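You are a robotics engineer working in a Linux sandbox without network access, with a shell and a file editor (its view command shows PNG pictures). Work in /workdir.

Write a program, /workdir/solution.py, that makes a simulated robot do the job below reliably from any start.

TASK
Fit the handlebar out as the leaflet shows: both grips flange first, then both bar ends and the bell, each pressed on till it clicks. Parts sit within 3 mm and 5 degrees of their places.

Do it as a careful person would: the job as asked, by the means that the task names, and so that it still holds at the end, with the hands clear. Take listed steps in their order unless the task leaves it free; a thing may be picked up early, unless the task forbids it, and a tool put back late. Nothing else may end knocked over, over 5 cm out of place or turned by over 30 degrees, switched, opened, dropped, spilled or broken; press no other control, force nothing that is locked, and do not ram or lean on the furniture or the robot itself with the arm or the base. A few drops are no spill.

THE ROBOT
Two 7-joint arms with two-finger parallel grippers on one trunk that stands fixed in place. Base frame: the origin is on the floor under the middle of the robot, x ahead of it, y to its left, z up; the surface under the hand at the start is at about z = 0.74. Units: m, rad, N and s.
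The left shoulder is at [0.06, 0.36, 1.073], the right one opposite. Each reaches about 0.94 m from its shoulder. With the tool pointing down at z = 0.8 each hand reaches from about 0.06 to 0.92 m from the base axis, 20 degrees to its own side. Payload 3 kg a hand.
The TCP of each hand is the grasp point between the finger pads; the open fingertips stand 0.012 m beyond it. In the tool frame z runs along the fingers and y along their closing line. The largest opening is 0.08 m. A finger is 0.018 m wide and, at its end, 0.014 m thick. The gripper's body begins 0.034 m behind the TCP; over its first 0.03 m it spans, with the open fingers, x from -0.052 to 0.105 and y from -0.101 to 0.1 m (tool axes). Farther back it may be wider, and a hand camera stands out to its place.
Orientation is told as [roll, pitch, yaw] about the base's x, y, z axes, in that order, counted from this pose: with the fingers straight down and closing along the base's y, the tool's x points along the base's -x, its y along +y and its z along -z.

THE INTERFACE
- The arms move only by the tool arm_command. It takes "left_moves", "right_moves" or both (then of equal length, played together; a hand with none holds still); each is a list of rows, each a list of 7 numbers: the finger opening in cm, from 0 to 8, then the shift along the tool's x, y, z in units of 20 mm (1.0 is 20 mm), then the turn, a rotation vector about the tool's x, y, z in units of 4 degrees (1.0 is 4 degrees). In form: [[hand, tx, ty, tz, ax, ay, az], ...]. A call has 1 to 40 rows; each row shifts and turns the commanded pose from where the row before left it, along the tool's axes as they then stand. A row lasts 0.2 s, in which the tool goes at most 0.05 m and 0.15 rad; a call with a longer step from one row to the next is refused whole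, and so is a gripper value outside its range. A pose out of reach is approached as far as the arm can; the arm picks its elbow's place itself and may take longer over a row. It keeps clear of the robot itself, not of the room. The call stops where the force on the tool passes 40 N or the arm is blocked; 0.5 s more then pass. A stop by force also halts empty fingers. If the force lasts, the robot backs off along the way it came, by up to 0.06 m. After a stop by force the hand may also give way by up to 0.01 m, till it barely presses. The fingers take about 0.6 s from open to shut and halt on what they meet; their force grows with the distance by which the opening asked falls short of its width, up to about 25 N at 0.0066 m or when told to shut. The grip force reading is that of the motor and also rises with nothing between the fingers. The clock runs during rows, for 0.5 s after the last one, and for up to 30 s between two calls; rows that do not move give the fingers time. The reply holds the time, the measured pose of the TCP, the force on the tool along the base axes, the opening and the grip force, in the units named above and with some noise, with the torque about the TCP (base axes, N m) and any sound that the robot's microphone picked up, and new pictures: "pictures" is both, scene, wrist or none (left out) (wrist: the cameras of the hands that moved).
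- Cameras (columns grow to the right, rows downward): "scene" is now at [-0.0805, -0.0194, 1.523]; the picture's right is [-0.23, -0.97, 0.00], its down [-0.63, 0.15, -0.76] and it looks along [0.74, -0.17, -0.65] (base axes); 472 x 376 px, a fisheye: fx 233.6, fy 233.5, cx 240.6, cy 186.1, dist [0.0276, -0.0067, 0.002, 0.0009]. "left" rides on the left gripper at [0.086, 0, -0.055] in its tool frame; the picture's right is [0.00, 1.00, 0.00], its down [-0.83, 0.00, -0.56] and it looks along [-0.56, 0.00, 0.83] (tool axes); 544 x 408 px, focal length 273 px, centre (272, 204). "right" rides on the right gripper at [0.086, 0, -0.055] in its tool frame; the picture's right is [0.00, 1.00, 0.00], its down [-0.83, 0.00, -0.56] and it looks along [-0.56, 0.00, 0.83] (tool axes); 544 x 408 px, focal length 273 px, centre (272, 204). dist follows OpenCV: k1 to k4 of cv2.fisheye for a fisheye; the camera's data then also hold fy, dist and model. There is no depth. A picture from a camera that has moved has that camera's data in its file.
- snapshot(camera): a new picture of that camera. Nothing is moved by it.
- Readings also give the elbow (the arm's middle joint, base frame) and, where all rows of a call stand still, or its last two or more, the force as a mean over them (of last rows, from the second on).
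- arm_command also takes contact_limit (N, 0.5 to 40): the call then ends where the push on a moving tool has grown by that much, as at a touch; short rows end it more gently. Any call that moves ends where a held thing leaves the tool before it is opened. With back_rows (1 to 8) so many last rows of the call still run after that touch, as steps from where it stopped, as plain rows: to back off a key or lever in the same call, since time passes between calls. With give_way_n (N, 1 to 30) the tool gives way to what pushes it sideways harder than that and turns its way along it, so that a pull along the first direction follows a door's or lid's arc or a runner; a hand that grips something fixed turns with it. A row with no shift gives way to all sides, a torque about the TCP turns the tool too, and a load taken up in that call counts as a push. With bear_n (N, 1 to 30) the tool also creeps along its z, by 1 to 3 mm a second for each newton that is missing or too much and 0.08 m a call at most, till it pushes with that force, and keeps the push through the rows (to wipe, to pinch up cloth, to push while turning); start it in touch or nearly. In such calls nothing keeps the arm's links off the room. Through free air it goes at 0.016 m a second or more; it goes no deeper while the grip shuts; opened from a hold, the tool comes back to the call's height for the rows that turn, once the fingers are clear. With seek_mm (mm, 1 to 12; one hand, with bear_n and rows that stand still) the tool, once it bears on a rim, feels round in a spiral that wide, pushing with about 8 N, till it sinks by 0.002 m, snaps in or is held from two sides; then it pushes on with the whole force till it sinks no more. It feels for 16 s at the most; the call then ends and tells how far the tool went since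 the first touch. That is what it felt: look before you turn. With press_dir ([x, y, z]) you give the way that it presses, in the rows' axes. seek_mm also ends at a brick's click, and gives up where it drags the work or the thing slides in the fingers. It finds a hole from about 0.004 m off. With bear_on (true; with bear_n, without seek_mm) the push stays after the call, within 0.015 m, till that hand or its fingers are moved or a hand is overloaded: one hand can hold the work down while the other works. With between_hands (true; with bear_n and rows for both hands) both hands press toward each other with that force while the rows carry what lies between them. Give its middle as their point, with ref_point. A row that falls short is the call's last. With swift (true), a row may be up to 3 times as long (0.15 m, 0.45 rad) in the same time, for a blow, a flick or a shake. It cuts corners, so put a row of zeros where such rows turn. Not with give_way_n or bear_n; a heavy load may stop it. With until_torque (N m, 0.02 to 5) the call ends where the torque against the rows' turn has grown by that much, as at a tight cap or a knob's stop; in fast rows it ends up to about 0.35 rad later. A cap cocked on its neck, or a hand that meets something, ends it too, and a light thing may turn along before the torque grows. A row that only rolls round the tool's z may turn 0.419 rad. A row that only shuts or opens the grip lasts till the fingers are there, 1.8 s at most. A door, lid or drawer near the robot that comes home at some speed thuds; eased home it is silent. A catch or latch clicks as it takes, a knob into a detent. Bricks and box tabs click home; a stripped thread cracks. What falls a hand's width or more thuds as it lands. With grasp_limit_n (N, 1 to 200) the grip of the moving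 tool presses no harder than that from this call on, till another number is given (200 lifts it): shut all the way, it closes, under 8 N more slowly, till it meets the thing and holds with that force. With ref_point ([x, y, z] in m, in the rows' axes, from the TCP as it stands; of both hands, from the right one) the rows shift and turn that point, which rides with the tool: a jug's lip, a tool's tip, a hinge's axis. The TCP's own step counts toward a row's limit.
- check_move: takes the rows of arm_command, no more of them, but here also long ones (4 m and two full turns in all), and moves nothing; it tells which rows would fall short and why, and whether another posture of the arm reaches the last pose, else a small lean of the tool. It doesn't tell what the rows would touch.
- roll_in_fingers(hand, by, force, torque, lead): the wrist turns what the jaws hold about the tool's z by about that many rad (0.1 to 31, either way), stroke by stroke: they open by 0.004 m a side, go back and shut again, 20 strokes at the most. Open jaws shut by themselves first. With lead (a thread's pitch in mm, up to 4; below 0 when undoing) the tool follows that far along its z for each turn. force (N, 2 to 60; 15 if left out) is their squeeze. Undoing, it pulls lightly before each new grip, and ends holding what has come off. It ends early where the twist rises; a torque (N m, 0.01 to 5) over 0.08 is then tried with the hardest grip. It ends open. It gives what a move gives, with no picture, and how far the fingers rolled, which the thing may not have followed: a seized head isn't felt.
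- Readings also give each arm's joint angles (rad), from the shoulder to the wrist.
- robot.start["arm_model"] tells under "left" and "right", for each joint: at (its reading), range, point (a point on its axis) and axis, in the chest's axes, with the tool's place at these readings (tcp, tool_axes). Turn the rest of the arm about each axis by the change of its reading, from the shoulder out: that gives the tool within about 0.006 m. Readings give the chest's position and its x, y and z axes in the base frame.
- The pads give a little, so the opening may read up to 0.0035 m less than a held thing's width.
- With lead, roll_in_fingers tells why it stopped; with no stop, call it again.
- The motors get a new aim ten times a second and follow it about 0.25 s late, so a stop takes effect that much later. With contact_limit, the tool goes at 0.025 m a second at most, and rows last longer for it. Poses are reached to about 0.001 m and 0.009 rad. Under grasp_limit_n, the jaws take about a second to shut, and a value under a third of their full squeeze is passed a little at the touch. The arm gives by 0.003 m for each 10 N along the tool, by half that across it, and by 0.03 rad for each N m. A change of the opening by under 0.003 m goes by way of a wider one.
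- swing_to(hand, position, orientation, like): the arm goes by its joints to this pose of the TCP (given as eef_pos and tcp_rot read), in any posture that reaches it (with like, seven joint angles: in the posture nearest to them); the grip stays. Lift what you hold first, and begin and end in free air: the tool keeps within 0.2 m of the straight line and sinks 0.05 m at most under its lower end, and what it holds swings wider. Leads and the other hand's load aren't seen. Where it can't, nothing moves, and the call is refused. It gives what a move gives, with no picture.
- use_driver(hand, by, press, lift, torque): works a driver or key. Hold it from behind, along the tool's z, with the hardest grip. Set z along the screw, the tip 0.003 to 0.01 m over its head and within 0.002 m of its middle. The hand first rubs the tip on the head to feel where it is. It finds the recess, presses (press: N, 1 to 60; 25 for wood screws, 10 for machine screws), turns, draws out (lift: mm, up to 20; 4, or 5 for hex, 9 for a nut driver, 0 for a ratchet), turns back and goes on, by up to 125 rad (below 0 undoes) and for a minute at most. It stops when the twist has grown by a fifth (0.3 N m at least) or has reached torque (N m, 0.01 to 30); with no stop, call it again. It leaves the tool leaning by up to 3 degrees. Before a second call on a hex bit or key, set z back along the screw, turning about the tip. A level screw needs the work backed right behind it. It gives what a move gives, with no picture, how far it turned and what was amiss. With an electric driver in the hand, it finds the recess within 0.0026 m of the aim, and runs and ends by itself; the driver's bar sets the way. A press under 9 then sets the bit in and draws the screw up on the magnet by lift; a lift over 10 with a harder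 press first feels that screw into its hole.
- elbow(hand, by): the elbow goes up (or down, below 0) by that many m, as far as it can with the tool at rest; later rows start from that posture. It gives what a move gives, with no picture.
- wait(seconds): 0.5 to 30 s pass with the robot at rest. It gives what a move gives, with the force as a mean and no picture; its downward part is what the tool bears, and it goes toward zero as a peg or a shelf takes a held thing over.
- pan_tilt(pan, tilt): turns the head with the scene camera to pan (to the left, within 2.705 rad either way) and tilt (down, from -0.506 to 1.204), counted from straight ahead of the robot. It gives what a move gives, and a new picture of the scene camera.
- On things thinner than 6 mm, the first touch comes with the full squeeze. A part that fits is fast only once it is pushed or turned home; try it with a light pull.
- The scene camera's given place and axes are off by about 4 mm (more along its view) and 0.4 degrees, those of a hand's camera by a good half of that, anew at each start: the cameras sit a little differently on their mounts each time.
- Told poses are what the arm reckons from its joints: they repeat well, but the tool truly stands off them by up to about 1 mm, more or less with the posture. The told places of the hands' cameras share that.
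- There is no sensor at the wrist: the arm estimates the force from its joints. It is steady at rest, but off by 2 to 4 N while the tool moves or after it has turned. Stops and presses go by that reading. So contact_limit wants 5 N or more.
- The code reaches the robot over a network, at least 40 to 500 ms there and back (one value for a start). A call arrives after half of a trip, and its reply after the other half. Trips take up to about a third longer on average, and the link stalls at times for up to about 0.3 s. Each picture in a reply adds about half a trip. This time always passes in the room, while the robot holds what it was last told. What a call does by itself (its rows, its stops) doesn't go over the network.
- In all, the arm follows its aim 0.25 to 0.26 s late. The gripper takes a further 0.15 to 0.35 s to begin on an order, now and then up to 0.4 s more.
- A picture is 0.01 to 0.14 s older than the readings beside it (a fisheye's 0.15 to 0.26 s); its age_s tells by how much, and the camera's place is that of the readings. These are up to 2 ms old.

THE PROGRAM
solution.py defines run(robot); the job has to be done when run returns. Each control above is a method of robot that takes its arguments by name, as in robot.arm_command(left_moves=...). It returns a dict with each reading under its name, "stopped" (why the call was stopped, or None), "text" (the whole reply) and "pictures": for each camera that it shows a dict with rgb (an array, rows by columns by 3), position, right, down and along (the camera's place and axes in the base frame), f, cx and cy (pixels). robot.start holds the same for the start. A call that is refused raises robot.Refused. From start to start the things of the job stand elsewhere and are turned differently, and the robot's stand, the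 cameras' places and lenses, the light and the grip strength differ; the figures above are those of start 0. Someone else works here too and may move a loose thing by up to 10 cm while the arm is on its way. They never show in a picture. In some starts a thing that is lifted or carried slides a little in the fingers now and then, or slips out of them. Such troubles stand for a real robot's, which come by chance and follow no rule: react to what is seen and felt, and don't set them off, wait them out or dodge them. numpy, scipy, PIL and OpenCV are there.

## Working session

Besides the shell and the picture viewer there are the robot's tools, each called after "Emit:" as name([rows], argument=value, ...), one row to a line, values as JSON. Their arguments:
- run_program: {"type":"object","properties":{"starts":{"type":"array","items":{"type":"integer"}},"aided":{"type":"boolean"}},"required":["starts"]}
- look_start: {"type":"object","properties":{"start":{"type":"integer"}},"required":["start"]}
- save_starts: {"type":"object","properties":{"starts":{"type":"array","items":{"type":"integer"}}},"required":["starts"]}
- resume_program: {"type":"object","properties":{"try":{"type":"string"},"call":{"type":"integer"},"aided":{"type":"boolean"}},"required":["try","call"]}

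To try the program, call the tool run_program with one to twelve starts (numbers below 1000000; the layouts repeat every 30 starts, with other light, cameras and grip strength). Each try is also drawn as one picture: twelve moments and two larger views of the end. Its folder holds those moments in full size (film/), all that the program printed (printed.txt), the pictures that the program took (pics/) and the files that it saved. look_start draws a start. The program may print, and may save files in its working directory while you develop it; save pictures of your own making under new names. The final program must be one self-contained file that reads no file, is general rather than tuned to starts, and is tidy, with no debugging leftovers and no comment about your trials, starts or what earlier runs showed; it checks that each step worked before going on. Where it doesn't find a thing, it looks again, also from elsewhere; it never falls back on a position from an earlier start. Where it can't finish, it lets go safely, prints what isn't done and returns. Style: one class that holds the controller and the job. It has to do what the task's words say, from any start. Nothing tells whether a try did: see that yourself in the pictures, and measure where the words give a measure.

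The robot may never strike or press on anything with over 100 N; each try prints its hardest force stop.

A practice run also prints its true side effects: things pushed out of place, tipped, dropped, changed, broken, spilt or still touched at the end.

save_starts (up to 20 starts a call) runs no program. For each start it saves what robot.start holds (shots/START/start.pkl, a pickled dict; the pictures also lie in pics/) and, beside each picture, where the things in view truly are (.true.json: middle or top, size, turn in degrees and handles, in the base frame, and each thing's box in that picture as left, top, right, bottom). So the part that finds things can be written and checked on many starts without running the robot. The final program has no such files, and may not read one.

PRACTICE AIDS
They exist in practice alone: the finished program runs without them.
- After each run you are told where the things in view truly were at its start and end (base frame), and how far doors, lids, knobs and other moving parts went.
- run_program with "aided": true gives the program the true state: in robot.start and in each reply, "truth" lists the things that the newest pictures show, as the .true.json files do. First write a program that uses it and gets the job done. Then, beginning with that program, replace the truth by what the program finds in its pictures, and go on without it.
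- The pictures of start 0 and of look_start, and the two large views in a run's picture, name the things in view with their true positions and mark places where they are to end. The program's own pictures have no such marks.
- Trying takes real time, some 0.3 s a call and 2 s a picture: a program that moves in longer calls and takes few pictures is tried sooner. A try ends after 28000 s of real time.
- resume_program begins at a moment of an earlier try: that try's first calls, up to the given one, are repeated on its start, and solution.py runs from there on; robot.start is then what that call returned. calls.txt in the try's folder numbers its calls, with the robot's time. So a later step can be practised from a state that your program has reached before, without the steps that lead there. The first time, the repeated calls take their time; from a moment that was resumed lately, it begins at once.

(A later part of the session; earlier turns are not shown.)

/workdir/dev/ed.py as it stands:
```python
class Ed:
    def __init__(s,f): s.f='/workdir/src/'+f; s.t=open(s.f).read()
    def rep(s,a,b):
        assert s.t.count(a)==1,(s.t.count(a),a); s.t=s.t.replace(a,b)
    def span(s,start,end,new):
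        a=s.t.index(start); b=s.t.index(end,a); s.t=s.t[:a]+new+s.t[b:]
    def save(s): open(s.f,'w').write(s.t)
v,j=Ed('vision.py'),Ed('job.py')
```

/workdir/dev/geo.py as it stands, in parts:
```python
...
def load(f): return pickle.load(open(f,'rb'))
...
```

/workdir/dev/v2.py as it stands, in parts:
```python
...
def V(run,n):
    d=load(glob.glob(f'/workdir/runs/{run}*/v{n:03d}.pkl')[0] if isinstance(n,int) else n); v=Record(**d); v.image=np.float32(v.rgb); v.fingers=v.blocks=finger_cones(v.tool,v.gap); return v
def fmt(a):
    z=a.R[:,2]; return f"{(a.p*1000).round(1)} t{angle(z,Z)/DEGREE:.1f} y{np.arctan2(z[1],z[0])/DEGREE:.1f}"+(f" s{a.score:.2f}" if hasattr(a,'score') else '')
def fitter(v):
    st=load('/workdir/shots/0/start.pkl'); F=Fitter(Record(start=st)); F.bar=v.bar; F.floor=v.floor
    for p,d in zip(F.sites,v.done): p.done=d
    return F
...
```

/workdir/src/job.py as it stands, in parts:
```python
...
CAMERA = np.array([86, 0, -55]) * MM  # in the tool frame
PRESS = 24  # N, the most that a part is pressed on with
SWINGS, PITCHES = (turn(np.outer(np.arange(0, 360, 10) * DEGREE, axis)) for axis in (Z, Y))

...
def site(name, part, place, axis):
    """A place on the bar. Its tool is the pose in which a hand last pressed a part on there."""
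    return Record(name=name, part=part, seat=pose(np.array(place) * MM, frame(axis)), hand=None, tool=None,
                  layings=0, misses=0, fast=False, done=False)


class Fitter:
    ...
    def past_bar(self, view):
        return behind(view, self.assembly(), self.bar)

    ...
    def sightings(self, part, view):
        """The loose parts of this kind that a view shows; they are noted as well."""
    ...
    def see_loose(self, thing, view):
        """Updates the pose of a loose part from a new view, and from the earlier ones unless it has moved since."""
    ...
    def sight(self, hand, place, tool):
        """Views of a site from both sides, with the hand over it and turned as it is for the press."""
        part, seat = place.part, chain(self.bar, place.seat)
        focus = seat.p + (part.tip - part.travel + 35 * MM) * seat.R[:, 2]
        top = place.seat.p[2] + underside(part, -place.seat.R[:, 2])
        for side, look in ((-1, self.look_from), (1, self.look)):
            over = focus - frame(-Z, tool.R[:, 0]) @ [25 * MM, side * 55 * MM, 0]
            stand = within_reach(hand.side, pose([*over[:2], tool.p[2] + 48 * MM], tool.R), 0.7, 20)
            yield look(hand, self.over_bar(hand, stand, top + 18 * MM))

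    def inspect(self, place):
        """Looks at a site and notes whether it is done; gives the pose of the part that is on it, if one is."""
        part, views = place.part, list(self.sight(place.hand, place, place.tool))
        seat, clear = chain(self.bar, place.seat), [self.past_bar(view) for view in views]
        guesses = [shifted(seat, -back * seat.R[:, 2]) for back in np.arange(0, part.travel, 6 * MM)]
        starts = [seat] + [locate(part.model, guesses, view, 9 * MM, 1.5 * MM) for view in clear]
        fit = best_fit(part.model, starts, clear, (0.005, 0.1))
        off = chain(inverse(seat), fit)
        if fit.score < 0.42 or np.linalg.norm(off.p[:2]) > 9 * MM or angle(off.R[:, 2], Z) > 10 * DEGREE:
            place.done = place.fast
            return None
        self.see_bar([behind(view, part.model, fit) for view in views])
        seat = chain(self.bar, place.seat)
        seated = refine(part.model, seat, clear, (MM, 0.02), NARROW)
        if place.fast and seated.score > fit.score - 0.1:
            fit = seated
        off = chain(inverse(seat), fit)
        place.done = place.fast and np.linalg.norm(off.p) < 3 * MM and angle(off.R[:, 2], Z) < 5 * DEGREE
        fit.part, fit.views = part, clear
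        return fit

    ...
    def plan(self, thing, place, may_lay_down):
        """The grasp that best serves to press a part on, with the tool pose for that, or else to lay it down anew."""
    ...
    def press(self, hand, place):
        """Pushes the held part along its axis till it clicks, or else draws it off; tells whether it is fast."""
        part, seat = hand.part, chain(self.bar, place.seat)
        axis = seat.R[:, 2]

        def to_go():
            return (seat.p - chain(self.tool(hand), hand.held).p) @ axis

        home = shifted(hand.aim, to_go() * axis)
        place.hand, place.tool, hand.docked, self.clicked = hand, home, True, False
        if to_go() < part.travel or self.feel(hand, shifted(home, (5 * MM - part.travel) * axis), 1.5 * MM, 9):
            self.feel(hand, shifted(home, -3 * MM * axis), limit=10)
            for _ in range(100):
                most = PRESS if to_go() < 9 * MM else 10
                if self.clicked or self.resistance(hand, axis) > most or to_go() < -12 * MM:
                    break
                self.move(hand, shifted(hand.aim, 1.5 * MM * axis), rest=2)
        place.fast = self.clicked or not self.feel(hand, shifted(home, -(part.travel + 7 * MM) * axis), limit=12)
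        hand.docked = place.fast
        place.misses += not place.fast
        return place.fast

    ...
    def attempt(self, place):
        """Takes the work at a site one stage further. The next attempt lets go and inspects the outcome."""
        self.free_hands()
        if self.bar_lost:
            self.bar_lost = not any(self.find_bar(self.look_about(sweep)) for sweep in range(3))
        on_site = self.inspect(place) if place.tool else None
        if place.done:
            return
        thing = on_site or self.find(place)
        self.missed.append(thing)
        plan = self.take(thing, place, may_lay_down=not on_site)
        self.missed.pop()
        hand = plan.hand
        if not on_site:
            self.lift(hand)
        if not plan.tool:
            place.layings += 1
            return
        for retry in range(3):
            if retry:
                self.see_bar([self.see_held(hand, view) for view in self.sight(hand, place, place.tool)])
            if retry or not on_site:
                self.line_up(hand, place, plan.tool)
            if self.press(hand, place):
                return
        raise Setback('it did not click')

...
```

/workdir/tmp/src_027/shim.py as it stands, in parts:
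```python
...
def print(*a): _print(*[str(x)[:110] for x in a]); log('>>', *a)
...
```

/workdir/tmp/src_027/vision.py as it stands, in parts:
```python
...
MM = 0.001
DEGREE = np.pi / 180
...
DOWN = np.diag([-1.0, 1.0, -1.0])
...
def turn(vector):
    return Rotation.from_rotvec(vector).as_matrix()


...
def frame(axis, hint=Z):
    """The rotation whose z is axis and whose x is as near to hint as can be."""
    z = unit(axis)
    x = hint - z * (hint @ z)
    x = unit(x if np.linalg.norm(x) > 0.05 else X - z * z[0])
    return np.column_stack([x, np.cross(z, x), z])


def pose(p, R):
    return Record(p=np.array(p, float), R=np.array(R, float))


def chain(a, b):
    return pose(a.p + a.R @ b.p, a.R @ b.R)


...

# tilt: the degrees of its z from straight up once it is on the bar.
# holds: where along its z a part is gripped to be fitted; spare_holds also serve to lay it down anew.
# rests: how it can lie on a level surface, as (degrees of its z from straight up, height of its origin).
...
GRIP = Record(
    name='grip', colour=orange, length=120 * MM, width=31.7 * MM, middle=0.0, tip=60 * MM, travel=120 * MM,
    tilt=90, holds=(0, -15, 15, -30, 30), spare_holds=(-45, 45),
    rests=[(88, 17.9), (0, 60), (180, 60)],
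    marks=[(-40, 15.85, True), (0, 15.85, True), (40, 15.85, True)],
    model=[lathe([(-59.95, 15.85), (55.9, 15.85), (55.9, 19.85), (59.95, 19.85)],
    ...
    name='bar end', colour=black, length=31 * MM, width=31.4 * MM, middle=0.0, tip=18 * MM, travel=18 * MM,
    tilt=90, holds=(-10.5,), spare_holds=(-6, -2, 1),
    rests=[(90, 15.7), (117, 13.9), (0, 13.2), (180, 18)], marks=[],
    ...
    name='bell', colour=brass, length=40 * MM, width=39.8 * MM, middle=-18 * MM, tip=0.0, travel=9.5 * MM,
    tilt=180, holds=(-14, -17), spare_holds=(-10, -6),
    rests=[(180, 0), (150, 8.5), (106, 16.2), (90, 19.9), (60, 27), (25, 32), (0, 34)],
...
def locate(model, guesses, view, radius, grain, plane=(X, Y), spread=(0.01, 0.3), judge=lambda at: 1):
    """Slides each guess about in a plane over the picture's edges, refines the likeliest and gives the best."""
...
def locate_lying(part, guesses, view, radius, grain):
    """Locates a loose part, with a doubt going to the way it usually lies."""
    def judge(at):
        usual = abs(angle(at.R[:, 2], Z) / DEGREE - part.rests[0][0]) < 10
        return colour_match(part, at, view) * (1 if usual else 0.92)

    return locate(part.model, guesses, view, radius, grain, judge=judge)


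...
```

View /workdir/runs/028_start130/film.png

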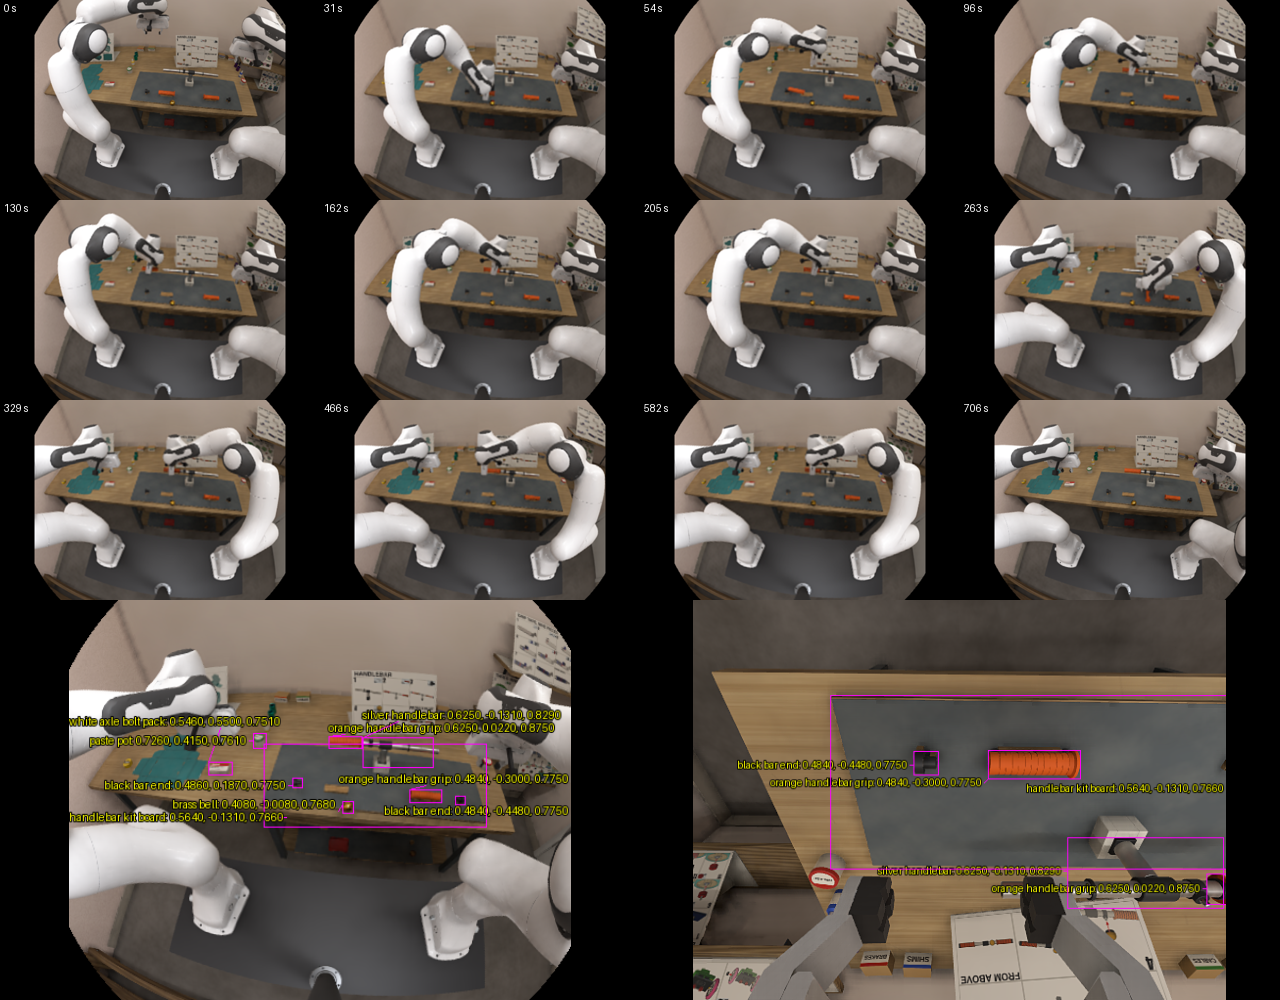

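```bash
cd /workdir && sed -n '37,45p;173,215p' runs/028_start130/log.txt | cut -c1-215; ls runs/028_start130/pics | head -30; python - <<'EOF'
import pickle,sys,cv2,numpy as np,glob
from types import SimpleNamespace
d='/workdir/runs/028_start130/'
ims=[]
for n in (20,24,27,35):
    v=pickle.load(open(d+f'v{n:03d}.pkl','rb')); ims.append(v['rgb'][:,:,::-1])
cv2.imwrite('/workdir/tmp/m130.png',np.vstack([np.hstack(ims[:2]),np.hstack(ims[2:])]))
EOF
```

```text
  = sightings (0.3s) grip: [488.4 132.4 788.9] t78.9 y88.8 s0.67 T grip [488. 128. 790.] t80 | grip [ 486. -290.  775.] t90
  = find (0.4s) [488.4 132.4 788.9] t78.9 y88.8 s0.67
  = plan (0.5s) left held [0. 0. 3.] t100.0 y180.0 cost 2.49 grasp [488.4 132.4 791.9] t178.9 y88.8 yaw 89 tool [625.7  31.2 879.9] t169.9 y90.1 yaw -90
#22 t54 l n17 pic [679.4  32.1 927.7] [  0.1  10.1 -89.9] F [-1.0, 0.1, -0.6] g80.1  
#23 t56 l n5 pic [569.5  32.1 928. ] [  0.1  10.1 -89.8] F [-0.3, 0.3, 0.7] g80.1  
  = see_bar (1.3s) [ 626.  -119.4  877.5] [-0.1 -0.1  0.2] s0.75 T handlebar [ 626. -120.  828.] t0
#24 t65 l n34 pic [486.9 131.8 836.8] [ 0.2 -1.  88.6] F [5.5, 1.9, 1.8] g80.1  
  = approach (2.5s) [488.  128.5 789.1] t78.0 y88.6 s0.67
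#25 t67 l n3 [486.8 127.7 824.1] [ 0.3 -2.  88.6] F [5.6, 1.1, 2.2] g44.0  
#120 t282 r n3 [624.1 156.9 877. ] [ 0.1  0.5 90.1] F [2.5, 1.7, -2.1] g30.8  
#121 t283 r n1 [625.3 155.4 877.9] [ 0.2  0.6 90.1] F [3.2, 1.2, -2.7] g30.8  
#122 t284 r n1 [624.9 156.3 878.6] [ 0.1  0.6 90.1] F [3.7, 1.8, -1.0] g30.8  
#123 t284 r n1 [626.2 156.5 879. ] [ 0.2  0.6 90.1] F [3.4, 1.9, -2.6] g30.8  
#124 t285 r n1 pic [626.2 156.5 879.1] [ 0.1  0.6 90.1] F [3.3, 1.5, -2.4] g30.8  
  = see_held (0.0s) [-0.6  0.1  2.4] t89.8 y0.1 s0.78 world [626.1 157.  876.7] t89.6 y-90.0 T grip [625. 157. 877.] t91 | grip [ 486. -291.  775.] t90
  = has_slid (0.1s) False [-0.4  0.1  2.2] t89.8 y0.1
#125 t288 r n9 L9 [626.6 143.  879. ] [ 0.2  0.5 90.1] F [-0.3, -0.1, 0.0] g30.8  
#126 t294 r n28 L10 [626.1  31.1 880.6] [ 0.   0.8 90.1] F [0.1, 0.3, -0.7] g30.8  
#127 t296 r n3 [626.3  30.1 880.3] [ 0.   0.8 90.1] F [-0.5, 0.1, -0.2] g30.8  
#128 t297 r n3 [626.3  29.8 881.1] [ 0.   0.6 90.1] F [0.2, 3.1, -0.7] g30.8  
#129 t298 r n3 [626.2  28.4 881.3] [-0.1  0.5 90.1] F [1.6, 5.0, -0.9] g30.8  ['heard: snap']
  = press (0.0s) left grip fast=True clicked=True
#130 t299 r n1 [625.1  29.1 880.4] [-0.1  0.8 90.3] F [1.7, 0.9, 0.7] g30.8  
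#131 t301 r n4 [625.   28.7 879.6] [-0.1  0.9 90.4] F [-0.4, -0.1, -0.2] g50.7  
#132 t302 r n4 [624.4  29.6 919.8] [-0.1  0.9 90.4] F [1.1, -0.5, 0.6] g50.7  
#133 t305 r n9 pic [569.7  80.  928.2] [ 0.   0.8 90.3] F [-0.6, -0.2, -0.3] g50.7  
#134 t306 r n5 pic [679.7  79.8 928.3] [ 0.   0.8 90.3] F [-0.3, 0.2, 0.3] g50.7  
  = see_bar (0.6s) [ 628.9 -123.2  880.4] [ 0.7 -0.   0.9] s0.84 T handlebar [ 626. -121.  829.] t0
  = inspect (1.3s) left grip done=False [624.9  29.  876.7] t89.8 y-89.8 s0.85 off [-5.6  1.8 -0.6] t1.1 y37.5 T grip [625.  31. 877.] t90 | grip [ 486. -291.  775.] t90
  = plan (0.7s) right held [0. 0. 3.] t90.0 y0.0 cost 0.08 grasp [624.9  29.  879.7] t179.8 y-89.8 yaw 90 tool [626.6  28.4 885.4] t179.3 y90.9 yaw 91
#136 t311 r n8 pic [623.4  29.9 922.8] [ 0.1  0.5 90.3] F [0.5, 0.5, -0.4] g79.8  
  = approach (1.2s) [624.9  30.2 876.8] t89.8 y-89.8 s0.85
#137 t313 r n3 [623.5  31.  910.3] [ 0.1  0.4 90.3] F [0.0, -0.1, 1.3] g43.7  
#138 t315 r n8 L8 [623.2  30.4 878.4] [ 0.1  0.4 90.3] F [1.0, -0.3, -0.8] g43.7  
#139 t316 r n1 pic [623.2  30.3 878.5] [ 0.1  0.4 90.3] F [1.1, -0.2, -0.7] g43.7  
#140 t317 r n1 [623.2  30.3 878.5] [ 0.1  0.4 90.3] F [1.0, 0.2, -0.4] g43.7  
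#141 t318 r n1 [624.8  30.7 878.8] [ 0.1  0.5 90.3] F [-0.3, 0.5, -2.1] g43.7  
#142 t320 r n4 [624.8  30.7 878.7] [ 0.1  0.4 90.3] F [-0.6, 0.0, -2.0] g30.8  
  = take (1.4s) [ 0.5 -0.2  2. ] t89.9 y0.1
#143 t320 r n1 L10 [624.9  30.9 878.4] [ 0.1  0.5 90.2] F [1.3, -2.6, 0.5] g30.8  
#144 t322 r n3 [624.8  30.9 878.4] [ 0.1  0.5 90.3] F [0.8, -0.6, 0.7] g30.8  
#145 t323 r n3 [624.9  30.2 879.1] [ 0.1  0.3 90.3] F [0.5, 2.9, 0.7] g30.8  
#146 t324 r n3 [624.3  29.7 879.7] [ 0.   0.1 90.4] F [3.2, 5.8, 0.0] g30.8  
#147 t326 r n3 [624.4  29.6 879.8] [ 0.   0.  90.4] F [2.2, 7.6, 0.6] g30.8  
#148 t327 r n3 [624.5  29.4 880.1] [ 0.   0.  90.3] F [2.4, 10.4, 1.1] g30.8  
#149 t328 r n3 [624.3  29.1 880.7] [-0.2 -0.1 90.4] F [5.6, 13.0, 0.4] g30.8  
#150 t329 r n3 [624.3  28.7 881.2] [-0.3 -0.2 90.5] F [7.4, 16.8, 1.1] g30.8  
#151 t331 r n3 [624.5  28.2 881.9] [-0.3 -0.2 90.5] F [7.6, 18.7, 0.9] g30.8  
#152 t332 r n3 [624.6  27.9 882.3] [-0.4 -0.2 90.5] F [7.0, 20.6, 2.1] g30.8  
#153 t333 r n3 [624.1  26.6 882.2] [-0.3 -0.2 90.5] F [6.0, 20.0, 1.3] g30.8  
#154 t334 r n3 [623.8  25.5 882.5] [-0.2 -0.1 90.5] F [5.4, 20.3, 0.4] g30.8  
#155 t336 r n3 [623.8  24.7 882.2] [-0.2 -0.1 90.5] F [6.6, 22.2, 1.6] g30.8  
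000_left.json
000_left.png
000_right.json
000_right.png
000_scene.json
000_scene.png
001_left.json
001_left.png
002_right.json
002_right.png
005_left.json
005_left.png
007_left.json
007_left.png
009_left.json
009_left.png
010_left.json
010_left.png
014_left.json
014_left.png
026_left.json
026_left.png
029_left.json
029_left.png
031_left.json
031_left.png
032_left.json
032_left.png
036_left.json
036_left.png
```

View /workdir/tmp/m130.png

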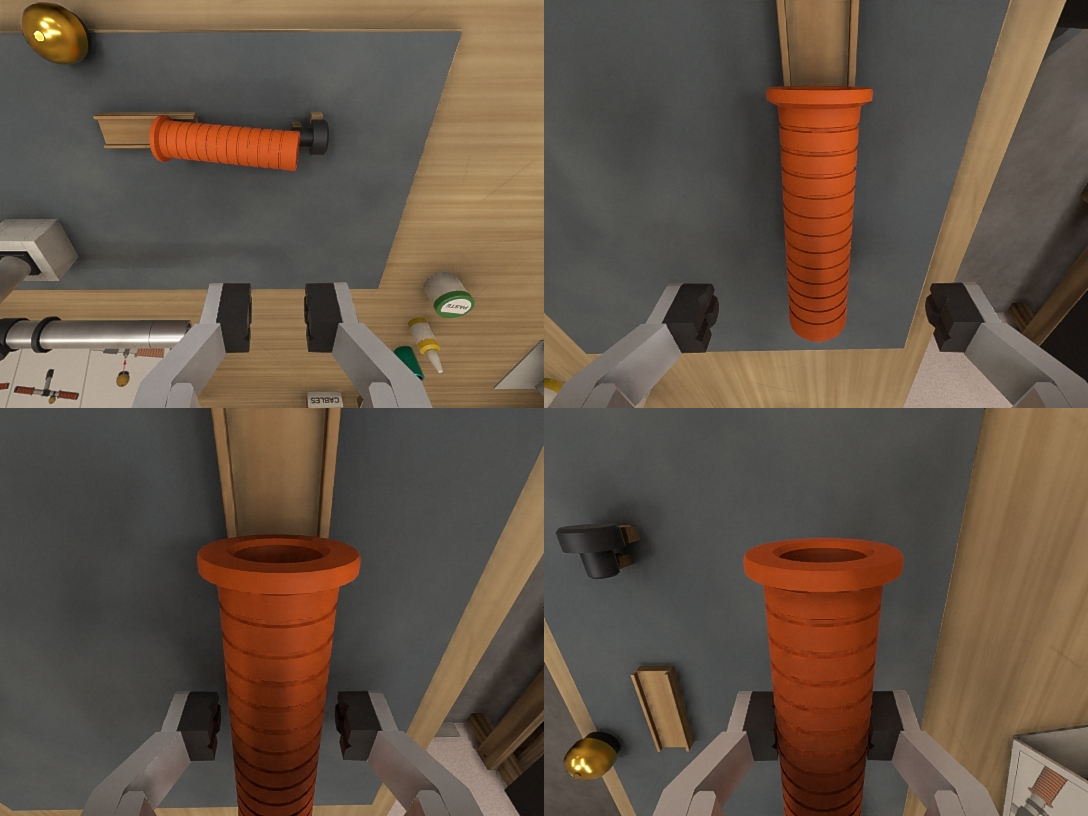

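```bash
cd /workdir && sed -n '216,275p' runs/028_start130/log.txt | cut -c1-200; python - <<'EOF'
import pickle,sys,cv2,numpy as np,glob
from types import SimpleNamespace
d='/workdir/runs/028_start130/'
ims=[]
for n in (109,110,133,134):
    v=pickle.load(open(d+f'v{n:03d}.pkl','rb')); ims.append(v['rgb'][:,:,::-1])
cv2.imwrite('/workdir/tmp/m130b.png',np.vstack([np.hstack(ims[:2]),np.hstack(ims[2:])]))
EOF
cat dev/v2.py | head -50
```

```text
#156 t337 r n3 [623.8  22.2 882.1] [-0.2 -0.1 90.5] F [5.2, 20.1, 1.6] g30.8  
#157 t338 r n3 [623.7  21.4 882.2] [-0.1 -0.1 90.5] F [3.9, 21.0, 0.7] g30.8  
#158 t339 r n3 [623.8  19.5 882.4] [-0.1 -0.1 90.5] F [3.5, 21.1, 1.9] g30.8  
#159 t341 r n3 [623.4  16.6 882.2] [-0.1 -0.1 90.5] F [3.4, 18.7, 2.5] g30.8  
#160 t342 r n37 L12 [624.6  21.2 878.3] [ 0.3  0.5 90.3] F [0.4, -0.3, -0.1] g30.8 stopped in row 6 (right hand): TOUCH ['heard: pop']
#161 t350 r n34 L12 [623.8 153.1 881.6] [ 0.3  0.6 90.3] F [-1.6, 0.1, -0.7] g30.8  
  = press (0.1s) left grip fast=False clicked=False
#162 t353 r n11 pic [570.9  75.8 928. ] [ 0.1  0.5 90.3] F [-1.3, 0.9, -0.8] g30.8  
  = see_held (0.0s) [-1.3  0.1  2.3] t89.5 y0.5 s0.61 world [570.8  77.1 925.7] t90.0 y-90.2 T grip [570.  82. 926.] t90 | grip [ 485. -296.  775.] t90
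#163 t355 r n5 pic [680.7  76.7 928.6] [ 0.1  0.5 90.3] F [-1.4, 0.7, -0.9] g30.8  
  = see_held (0.3s) [-5.7  0.   2.3] t89.7 y0.4 s0.29 world [680.6  82.4 926.3] t89.8 y-90.1 T grip [680.  83. 927.] t90 | grip [ 485. -296.  775.] t90
  = see_bar (1.1s) [ 624.5 -128.6  877.5] [-0.4 -0.   0. ] s0.96 T handlebar [ 625. -127.  828.] t0
  carry 5 corners 18 rows
#164 t361 r n19 pic [623.9 175.2 875.8] [ 0.1  0.5 90.7] F [-2.0, 0.3, 0.1] g30.8  
  = see_held (0.0s) [-5.9  0.   2.5] t89.3 y0.4 s0.79 world [623.8 181.  873.3] t90.2 y-89.8 T grip [623. 181. 874.] t90 | grip [ 485. -296.  775.] t90
#165 t362 r n3 [623.2 142.2 876.5] [ 0.1  1.  90.7] F [-0.1, -0.3, -0.9] g30.8  
#166 t363 r n1 [625.  143.8 876.4] [ 0.1  1.  90.7] F [-1.3, 0.3, -0.7] g30.8  
#167 t364 r n1 pic [625.1 143.8 877.1] [ 0.1  1.  90.7] F [-1.2, 1.2, -1.0] g30.8  
  = see_held (0.0s) [-6.   0.   2.5] t89.2 y0.4 s0.79 world [625.  149.7 874.5] t89.8 y-89.7 T grip [625. 150. 875.] t91 | grip [ 485. -296.  775.] t90
  = has_slid (0.0s) False [-5.9  0.   2.5] t89.3 y0.4
#168 t366 r n8 L9 [624.7 131.6 877.1] [ 0.1  1.1 90.7] F [-0.6, -0.4, 0.6] g30.8  
#169 t372 r n28 L10 [626.   19.3 879.4] [ 0.1  1.  90.6] F [-0.4, -0.6, -2.1] g30.8  
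#170 t374 r n3 [626.1  19.1 880. ] [ 0.   0.8 90.6] F [-0.6, 1.2, -2.1] g30.8  
#171 t375 r n3 [625.9  18.9 880.3] [-0.1  0.8 90.7] F [-0.6, 2.5, -1.4] g30.8  
#172 t376 r n3 [626.1  17.9 881.5] [-0.1  0.8 90.7] F [-0.3, 4.6, -0.4] g30.8  
#173 t378 r n3 [626.1  16.8 881.8] [-0.1  0.8 90.6] F [-1.5, 4.6, -1.4] g30.8  ['heard: snap']
  = press (0.0s) left grip fast=True clicked=True
#174 t378 r n1 [626.   16.6 882.1] [-0.1  0.9 90.6] F [0.4, 3.2, -6.3] g30.8  
#175 t381 r n4 [626.2  16.8 881.9] [-0.1  1.  90.5] F [-0.5, -2.3, -0.9] g50.7  
#176 t382 r n4 [626.3  14.9 923.2] [-0.1  0.9 91. ] F [-0.1, -1.5, -1.2] g50.7  
#177 t384 r n9 pic [569.8  70.6 929.1] [ 0.1  1.2 91. ] F [-0.7, -0.8, -0.8] g50.7  
#178 t386 r n5 pic [679.4  71.5 927.8] [ 0.1  1.2 91. ] F [0.1, -1.8, -1.5] g50.7  
  = see_bar (0.6s) [ 619.9 -128.2  880.1] [-0.2  0.  -0.9] s0.79 T handlebar [ 625. -126.  829.] t1
  = inspect (1.3s) left grip done=False [624.8  24.6 874.8] t89.0 y-90.4 s0.93 off [-4.8 -2.5 -1.2] t1.0 y-31.6 T grip [625.  26. 875.] t91 | grip [ 485. -296.  775.] t90
  = plan (0.7s) right held [0. 0. 3.] t90.0 y0.0 cost 0.22 grasp [624.8  24.6 877.8] t179.0 y-90.4 yaw 90 tool [622.2  23.4 882.6] t179.8 y-90.9 yaw 89
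#180 t391 r n9 pic [625.7  23.1 924.8] [-0.1  1.2 90.1] F [-0.5, -2.1, -0.5] g79.8  
  = approach (1.4s) [624.8  25.1 874.8] t88.8 y-90.3 s0.93
#181 t393 r n3 [625.9  23.4 911.2] [-0.1  1.2 90.1] F [-0.4, -1.9, 0.2] g43.7  
#182 t395 r n8 L8 [625.4  23.5 879.8] [-0.1  1.2 90.1] F [-1.0, 2.0, -0.9] g43.7  
#183 t396 r n1 pic [625.9  23.4 879.6] [-0.1  1.2 90.1] F [-0.6, 0.6, -0.6] g43.7  
#184 t397 r n1 [625.9  23.4 879.6] [-0.1  1.2 90.1] F [-0.5, 1.5, -1.0] g43.7  
#185 t398 r n1 [624.6  24.4 878.6] [-0.1  1.2 90.1] F [-0.2, -0.2, -0.1] g43.7  
#186 t400 r n4 [624.9  23.9 878.5] [-0.1  1.6 90. ] F [0.5, 1.0, 0.0] g30.5  
  = take (1.5s) [-1.1 -0.   3.6] t89.8 y0.3
#187 t401 r n1 L10 [625.   24.  878.3] [-0.1  1.6 90. ] F [-1.3, -3.1, -0.9] g30.5  
#188 t402 r n3 [625.   24.  878.4] [-0.1  1.6 90. ] F [-1.2, -0.7, -1.2] g30.5  
#189 t403 r n3 [625.   23.4 878.9] [-0.1  1.4 90. ] F [-1.2, 1.4, -0.4] g30.5  
#190 t404 r n3 [625.   22.9 879.3] [-0.1  1.2 90. ] F [-0.2, 3.7, 2.0] g30.5  
#191 t406 r n3 [624.6  21.8 880.2] [-0.2  1.1 90.1] F [0.3, 5.8, 3.0] g30.5  
#192 t407 r n3 [624.7  21.7 880.3] [-0.2  1.  90. ] F [0.5, 7.7, 2.0] g30.5  
#193 t408 r n3 [624.2  21.6 880.8] [-0.3  0.9 90.2] F [0.5, 10.9, 2.1] g30.5  
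#194 t410 r n3 [624.5  21.2 881.6] [-0.3  0.9 90.1] F [-0.6, 12.7, 3.6] g30.5  
#195 t411 r n3 [624.2  20.3 882.8] [-0.4  0.8 90.1] F [0.8, 14.6, 3.1] g30.5  
#196 t412 r n3 [624.1  20.1 883. ] [-0.5  0.8 90.2] F [2.2, 16.3, 2.3] g30.5  
#197 t413 r n3 [624.   19.9 883.2] [-0.5  0.8 90.3] F [3.2, 20.4, 3.7] g30.5  
#198 t415 r n3 [623.8  19.7 883.5] [-0.6  0.9 90.3] F [4.0, 21.9, 3.4] g30.5  
#199 t416 r n3 [623.6  17.4 883. ] [-0.5  0.9 90.3] F [3.1, 19.7, 3.5] g30.5  
#200 t417 r n3 [623.8  16.4 883.1] [-0.4  0.9 90.3] F [2.2, 21.6, 2.4] g30.5  
#201 t418 r n3 [623.6  14.9 882.9] [-0.4  0.9 90.3] F [3.5, 22.2, 1.7] g30.5  
#202 t420 r n3 [623.4  14.  882.8] [-0.4  1.  90.3] F [2.8, 22.6, 2.7] g30.5  
import sys,os,glob,types
_src=open('/workdir/src/vision.py').read()+open('/workdir/src/job.py').read()
exec(compile(_src,'sol','exec'))
_t=open('/workdir/dev/v1.py').read().split('\n',2)[2]
exec(_t)
PARTS={p.name:p for p in(GRIP,BAR_END,BELL)}
def V(run,n):
    d=load(glob.glob(f'/workdir/runs/{run}*/v{n:03d}.pkl')[0] if isinstance(n,int) else n); v=Record(**d); v.image=np.float32(v.rgb); v.fingers=v.blocks=finger_cones(v.tool,v.gap); return v
def fmt(a):
    z=a.R[:,2]; return f"{(a.p*1000).round(1)} t{angle(z,Z)/DEGREE:.1f} y{np.arctan2(z[1],z[0])/DEGREE:.1f}"+(f" s{a.score:.2f}" if hasattr(a,'score') else '')
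def fitter(v):
    st=load('/workdir/shots/0/start.pkl'); F=Fitter(Record(start=st)); F.bar=v.bar; F.floor=v.floor
    for p,d in zip(F.sites,v.done): p.done=d
    return F
def out(ims,cols): cv2.imwrite('/workdir/tmp/m.png',tile(ims,cols))
```

View /workdir/tmp/m130b.png

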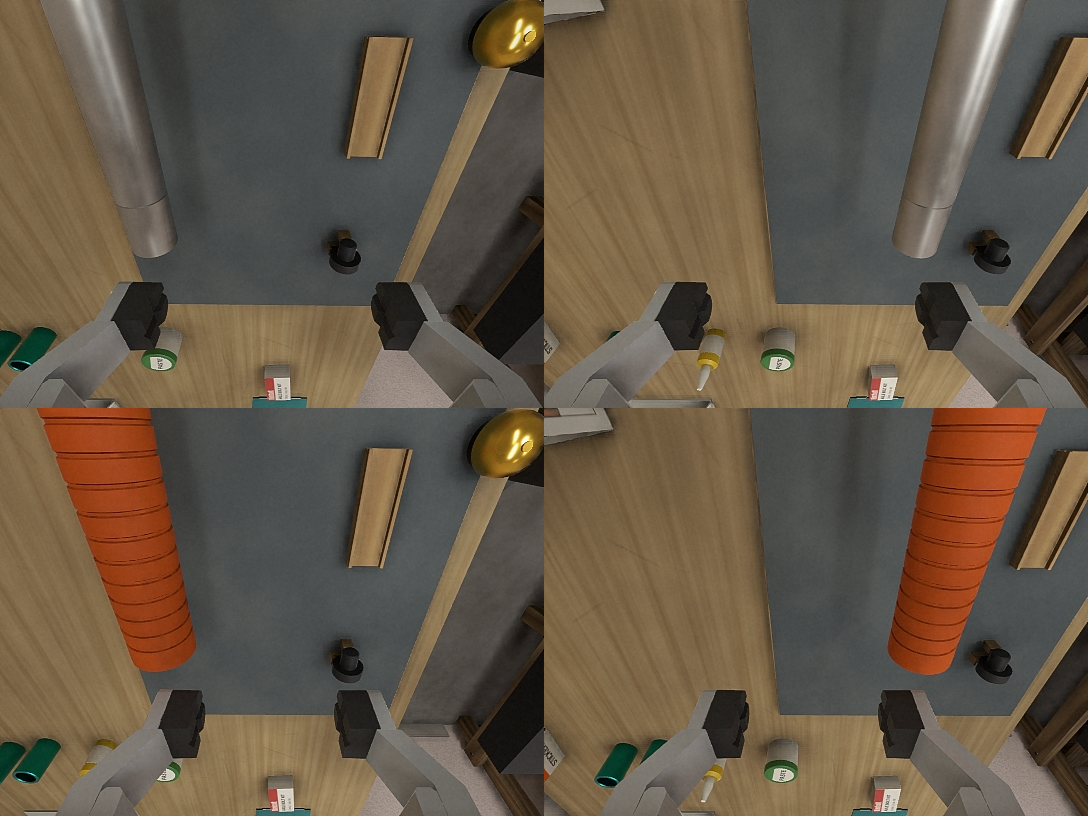

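```bash
cd /workdir && cat > tmp/e.py <<'EOF'
exec(open('/workdir/dev/ed.py').read())
v.rep('''    """Locates a loose part, with a doubt going to the way it usually lies."""
''','''    """Locates a loose part and tries it end for end as well. A doubt goes to the way it usually lies."""
''')
v.rep('''    return locate(part.model, guesses, view, radius, grain, judge=judge)
''','''    fit = locate(part.model, guesses, view, radius, grain, judge=judge)
    axis = fit.R[:, 2]
    reverse = pose(fit.p + 2 * part.middle * axis, frame(-axis))
    return max(fit, locate(part.model, [reverse], view, 6 * MM, 1.5 * MM, judge=judge), key=lambda at: at.score)
''')
v.rep("# tilt: the degrees of its z from straight up once it is on the bar.\n","# tilt: the degrees of its z from straight up once it is on the bar. force: the most it is pressed on with, in N.\n")
v.rep("    tilt=90, holds=(0, -15,","    tilt=90, force=15, holds=(0, -15,")
v.rep("    tilt=90, holds=(-10.5,)","    tilt=90, force=24, holds=(-10.5,)")
v.rep("    tilt=180, holds=(-14, -17)","    tilt=180, force=15, holds=(-14, -17)")
j.rep("PRESS = 24  # N, the most that a part is pressed on with\n","")
j.rep("most = PRESS if","most = part.force if")
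j.rep('''    """A place on the bar. Its tool is the pose in which a hand last pressed a part on there."""
    return Record(name=name, part=part, seat=pose(np.array(place) * MM, frame(axis)), hand=None, tool=None,
                  layings=0, misses=0, fast=False, done=False)
''','''    """A place on the bar, and how the work there stands."""
    return Record(name=name, part=part, seat=pose(np.array(place) * MM, frame(axis)), layings=0, misses=0,
                  tried=False, fast=False, done=False)
''')
j.rep('''        """Views of a site from both sides, with the hand over it and turned as it is for the press."""
''','''        """Views of a site from both sides, with the hand over it and turned as the tool pose is."""
''')
j.rep('''        part, views = place.part, list(self.sight(place.hand, place, place.tool))
        seat, clear = chain(self.bar, place.seat), [self.past_bar(view) for view in views]
''','''        part, seat, hand = place.part, chain(self.bar, place.seat), self.hands[int(place.seat.p[1] < 0)]
        facing_inward = pose(seat.p, turn(-90 * DEGREE * hand.side * Z) @ DOWN)
        views = list(self.sight(hand, place, facing_inward))
        clear = [self.past_bar(view) for view in views]
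''')
j.rep("place.hand, place.tool, hand.docked, self.clicked = hand, home, True, False","place.tried, hand.docked, self.clicked = True, True, False")
j.rep("self.inspect(place) if place.tool else None","self.inspect(place) if place.tried else None")
j.rep("self.sight(hand, place, place.tool)])","self.sight(hand, place, plan.tool)])")
v.save(); j.save()
EOF
python tmp/e.py && grep -n "place.tool\|place.hand" src/*.py; cat > tmp/c.py <<'EOF'
exec(open('/workdir/dev/v2.py').read())
import time
v=V('028_start130',20); F=fitter(v)
t=time.time(); fits=F.sightings(GRIP,v); print([fmt(f) for f in fits], time.time()-t)
th=fits[-1]
F.see_loose(th,V('028_start130',24)); print(fmt(th))
EOF
python tmp/c.py
```

```text
['[488.5 127.2 787.4] t99.0 y-92.1 s0.77'] 0.33648133277893066
[487.8 127.6 789.3] t99.9 y-91.7 s0.77
```

```bash
cd /workdir && grep -nE "^#|^>>|= sightings|= find|= plan|= take|DROP" runs/028_start132/log.txt | awk -F: '$1>60 && $1<125' | cut -c1-200 | grep -v "n3 \[" | head -50; echo; grep -n -B8 -A25 "no way to take" runs/028_start136/log.txt | cut -c1-200 | head -60
```

```text
61:#36 t90 l n8 L9 [775.8 346.5 880.3] [  0.1   0.6 -89.9] F [0.4, 0.2, -1.6] g30.1  
62:#37 t96 l n28 L10 [776.1 234.4 879.3] [  0.    0.5 -90. ] F [-1.0, -1.8, 2.0] g30.1  
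68:#42 t102 l n1 [775.5 231.4 879.5] [  0.1   0.4 -89.8] F [-1.2, -1.8, 1.8] g30.1  
69:#43 t103 l n4 [775.1 231.4 878.6] [  0.1   0.6 -89.8] F [-2.1, -1.7, 1.7] g50.2  
70:#44 t105 l n4 [775.  231.8 917.9] [  0.    0.6 -89.8] F [-0.3, -1.8, 0.6] g50.2  
71:#45 t107 l n8 pic [830.  232.1 926.3] [  0.    0.6 -89.8] F [-1.8, -0.9, 0.6] g50.2  
72:#46 t109 l n5 pic [719.8 232.4 926.6] [  0.    0.8 -89.8] F [0.2, -3.2, 1.0] g50.2  
75:#47 t114 l n16 pic [ 625.4  282.8 1080. ] [ 0.  -0.2  0.1] F [4.7, -3.5, 5.2] g50.2  
76:#48 t117 l n9 [ 398.7  399.7 1050.5] [-0.1 -0.3 -0.1] F [6.4, -4.3, 5.3] g50.2  
77:#49 t121 r n14 pic [ 626.  -118.  1081.7] [-0.1 -0.1 -0.1] F [2.7, 0.8, 0.2] g80.0  
78:  = sightings (0.0s) grip:  T grip [776. 233. 875.] t91 | grip [-764.  315.   17.] t92
79:  = sightings (0.3s) grip:  T grip [776. 233. 875.] t91 | grip [-764.  315.   17.] t92
80:  = sightings (1.1s) bell: [695.4 319.9 743.4] t173.7 y53.8 s0.67 T bell [693. 319. 768.] t0
81:  = sightings (0.0s) bell:  T bell [693. 319. 768.] t0
82:  = sightings (0.8s) bar end: [637.1 403.  766.2] t89.8 y-89.4 s0.75 T end [636. 398. 775.] t90 | end [ 636. -238.  775.] t90
83:  = sightings (0.8s) bar end: [ 637.8 -244.5  766.3] t90.3 y89.1 s0.74 T end [636. 398. 775.] t90 | end [ 636. -238.  775.] t90
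85:#50 t127 r n13 [ 399.3 -400.2 1051.7] [ 0.1 -0.3 -0.1] F [1.2, 2.4, -0.6] g80.0  
86:#51 t128 l n5 pic [ 495.6  382.6 1079.9] [0.  0.  0.1] F [4.6, -2.7, 6.0] g50.2  
87:#52 t130 l n4 [ 399.3  399.9 1050.5] [ 0.  -0.2  0. ] F [6.0, -4.4, 5.5] g50.2  
88:#53 t132 r n8 pic [ 495.6 -218.1 1081.6] [-0.1 -0.1 -0.1] F [0.5, -0.1, 0.4] g80.0  
89:  = sightings (0.3s) grip:  T grip [776. 233. 875.] t91 | grip [-764.  315.   17.] t92
90:  = sightings (0.0s) grip:  T grip [776. 233. 875.] t91 | grip [-764.  315.   17.] t92
91:  = sightings (0.6s) bell: [695.5 320.5 755. ] t150.8 y11.3 s0.76 T bell [693. 319. 768.] t0
92:  = sightings (0.0s) bell:  T bell [693. 319. 768.] t0
93:  = sightings (0.8s) bar end: [499.5  64.5 759.3] t89.4 y16.0 s0.54; [638.  400.1 769.6] t87.5 y-88.8 s0.57 T end [636. 398. 775.] t90 | end [ 636. -238.  775.] t90
94:  = sightings (0.8s) bar end: [ 641.1 -241.2  768. ] t88.8 y89.0 s0.67 T end [636. 398. 775.] t90 | end [ 636. -238.  775.] t90
96:#54 t137 r n7 [ 399.3 -400.5 1051.1] [ 0.1 -0.2 -0.1] F [0.8, 2.1, -1.2] g80.0  
97:#55 t140 l n14 pic [ 725.6  383.5 1080.2] [  0.   -0.1 -89.8] F [-1.0, -0.8, 0.8] g50.2  
98:#56 t143 l n13 [ 398.8  400.6 1050.1] [-0.1  0.1  0.4] F [5.6, -4.9, 6.2] g50.2  
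99:#57 t147 r n14 pic [ 726.4 -218.1 1081.8] [ 0.1 -0.1 90.1] F [0.9, 1.9, 3.6] g80.0  
100:  = sightings (0.3s) grip:  T grip [776. 233. 875.] t91 | grip [-764.  315.   17.] t92
101:  = sightings (0.0s) grip:  T grip [776. 233. 875.] t91 | grip [-764.  315.   17.] t92
102:  = sightings (1.1s) bell: [691.6 317.3 747.3] t177.8 y146.9 s0.50 T bell [693. 319. 768.] t0
103:  = sightings (1.2s) bell: [698.5 317.9 760.7] t146.1 y75.4 s0.55 T bell [693. 319. 768.] t0
104:  = sightings (0.8s) bar end: [634.2 399.2 768.7] t89.3 y-91.0 s0.69; [ 633.  -257.7  768.3] t114.9 y-100.4 s0.88; [ 633.3 -254.2  770.1] t114.4 y-101.2 s0.89 T end [636. 398. 775.] t90 | end [ 63
105:  = sightings (0.8s) bar end: [ 635.  -238.6  768.7] t88.2 y90.6 s0.63; [636.4 419.4 769.6] t112.9 y101.6 s0.88; [635.6 423.3 767.2] t114.5 y100.9 s0.88 T end [636. 398. 775.] t90 | end [ 636. -23
108:>> right grip: no grip is to be seen
109:#58 t154 r n13 [ 400.2 -400.3 1050.9] [ 0.   0.1 -0.1] F [0.5, 1.6, 0.1] g80.0  
110:#59 t157 l n10 pic [ 625.6  282.5 1079.6] [0.  0.3 0.1] F [5.3, -4.3, 5.3] g50.2  
111:#60 t160 l n9 [ 399.2  399.7 1050.9] [-0.1  0.   0.1] F [7.1, -3.8, 4.5] g50.2  
112:#61 t163 r n14 pic [ 625.9 -117.9 1081.5] [ 0.1 -0.1  0.1] F [0.8, -1.2, 0.2] g80.0  
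113:  = sightings (0.0s) grip:  T grip [776. 233. 875.] t91 | grip [-764.  315.   17.] t92
114:  = sightings (0.3s) grip:  T grip [776. 233. 875.] t91 | grip [-764.  315.   17.] t92
115:  = sightings (1.2s) bell: [695.7 319.2 743.6] t173.3 y1.6 s0.70 T bell [693. 319. 768.] t0
116:  = sightings (0.0s) bell:  T bell [693. 319. 768.] t0
117:  = sightings (0.9s) bar end: [636.5 403.3 766.1] t89.0 y-88.7 s0.72 T end [636. 398. 775.] t90 | end [ 636. -238.  775.] t90
118:  = sightings (0.9s) bar end: [ 638.8 -244.7  765.2] t89.8 y89.0 s0.74 T end [636. 398. 775.] t90 | end [ 636. -238.  775.] t90
120:#62 t170 r n13 [ 399.7 -401.1 1051.2] [ 0.3 -0.2  0.1] F [1.9, 0.8, -0.5] g80.0  
121:#63 t171 l n5 pic [ 495.3  381.8 1080. ] [-0.1  0.2  0.1] F [5.6, -3.1, 5.2] g50.2  
122:#64 t173 l n4 [ 398.6  399.5 1051. ] [-0.1  0.   0.1] F [5.1, -3.8, 6.2] g50.2  

160-#105 t251 l n4 [643.7 242.7 846.5] [ -6.1   0.  -90. ] F [2.0, -0.3, 0.9] g0.0  
161->> left bar end: the bar end has slipped out of the fingers
162-#106 t252 l n1 [644.5 241.8 846.5] [ -6.1   0.  -90. ] F [2.2, 0.1, 0.6] g0.0  
163-#107 t254 l n4 [644.5 241.9 846.5] [ -6.1   0.  -90.1] F [2.3, 0.3, 1.0] g19.9  
164-#108 t255 l n4 [649.  242.2 886.3] [ -6.1   0.  -90. ] F [0.5, -0.6, 1.1] g19.9  
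165-#109 t260 l n18 pic [643.4 242.9 956.9] [ 0.  -0.1  0. ] F [5.1, -0.6, 3.2] g19.9  
166-  = sightings (0.8s) bar end: [587.3 251.3 766.1] t94.2 y-89.5 s0.59; [641.  201.7 763.3] t110.9 y-174.6 s0.67 T end [639. 202. 766.] t67 | end [ 586. -387.  775.] t90
167-  = find (0.9s) [641.  201.7 763.3] t110.9 y-174.6 s0.67
168:  !! plan: there is no way to take hold of the bar end
169:>> left bar end: there is no way to take hold of the bar end
170-#110 t265 l n3 pic [588.7 251.4 956.1] [-0.1 -0.1 -0.1] F [5.4, -0.9, 3.3] g19.9  
171-  = sightings (0.8s) bar end: [638.7 207.1 768.5] t116.5 y-170.0 s0.50; [581.6 251.3 766.7] t92.0 y-89.7 s0.54 T end [639. 202. 766.] t67 | end [ 586. -387.  775.] t90
172-#111 t268 l n9 [ 401.   399.5 1050.1] [-0.2 -0.2 -0.2] F [4.7, 0.3, 3.9] g19.9  
173-#112 t271 r n9 pic [ 585.9 -391.9  957.1] [0.  0.  0.3] F [-2.5, -0.9, -2.9] g49.9  
174-  = sightings (0.8s) bar end: [ 586.8 -389.6  771.8] t89.0 y90.5 s0.72 T end [639. 202. 766.] t67 | end [ 586. -387.  775.] t90
175-  = find (1.7s) [ 586.8 -389.6  771.8] t89.0 y90.5 s0.72
176-  = plan (0.2s) right held [10.3  0.   1.2] t100.0 y0.0 cost 5.53 grasp [ 587.4 -399.7  774.6] t166.6 y-137.0 yaw -89 tool [724.7 154.1 880.2] t157.6 y27.9 yaw 92
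177-#114 t278 r n22 pic [667.4 130.8 941.8] [-20.5  -9.7  93.4] F [-0.2, -0.6, -0.9] g79.9  
178-#115 t280 r n5 pic [776.7 137.1 946.1] [-25.3 -12.6  94.5] F [-0.9, -0.2, -0.6] g79.9  
179-  = see_bar (1.4s) [725.7 -70.7 876.6] [0.1 0.  0.1] s0.85 T handlebar [726. -70. 828.] t0
180-#116 t289 r n36 pic [ 593.7 -392.5  818.9] [-10.3  -8.9 -87.8] F [-0.8, -0.4, -5.4] g79.9  
181-  = approach (2.0s) [ 585.8 -389.8  775.5] t89.5 y90.2 s0.72
182-#117 t291 r n3 [ 590.2 -395.1  810.7] [-10.2  -9.4 -87.8] F [-0.9, 0.6, -4.9] g43.0  
183-#118 t294 r n8 L8 [ 584.5 -400.5  778.9] [-10.3  -9.4 -87.8] F [-0.3, 0.2, -0.6] g43.0  
184-#119 t295 r n1 pic [ 584.7 -400.4  779.2] [-10.2  -9.4 -87.8] F [-0.5, -0.5, -0.7] g43.0  
185-#120 t296 r n1 [ 584.7 -400.5  779.2] [-10.2  -9.4 -88.3] F [0.3, -0.1, -1.4] g43.0  
186-#121 t297 r n1 [ 586.  -399.4  779.1] [-10.2  -9.4 -88.3] F [-1.4, 0.3, -1.1] g43.0  
187-#122 t299 r n4 [ 587.4 -399.3  779.8] [ -9.6  -9.4 -88.5] F [4.2, -1.3, -0.7] g30.0  
188-  = take (2.1s) [10.1 -1.1  2.8] t99.8 y-0.1
189-#123 t301 r n5 L10 [ 589.2 -396.3  799.1] [ -9.9  -9.4 -88.4] F [-0.9, 1.0, 0.5] g30.0  
190-  carry 5 corners 58 rows
191-#124 t310 r n40 [666.8  32.  969.9] [-17.3  -9.4  42. ] F [-0.1, -0.6, 3.3] g30.0  
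192-#125 t314 r n19 pic [720.2 209.4 881.8] [-20.5  -9.2  93.3] F [0.3, -0.2, 5.2] g30.0  
193-  = see_held (0.0s) [ 9.9 -0.1  1.2] t99.5 y0.3 s0.75 world [721.3 199.8 879.2] t90.4 y-90.3 T end [639. 202. 766.] t67 | end [721. 198. 879.] t89
194-#126 t316 r n3 [721.7 177.  880. ] [-20.3  -9.1  93.7] F [1.7, 0.0, 5.3] g30.0  
```

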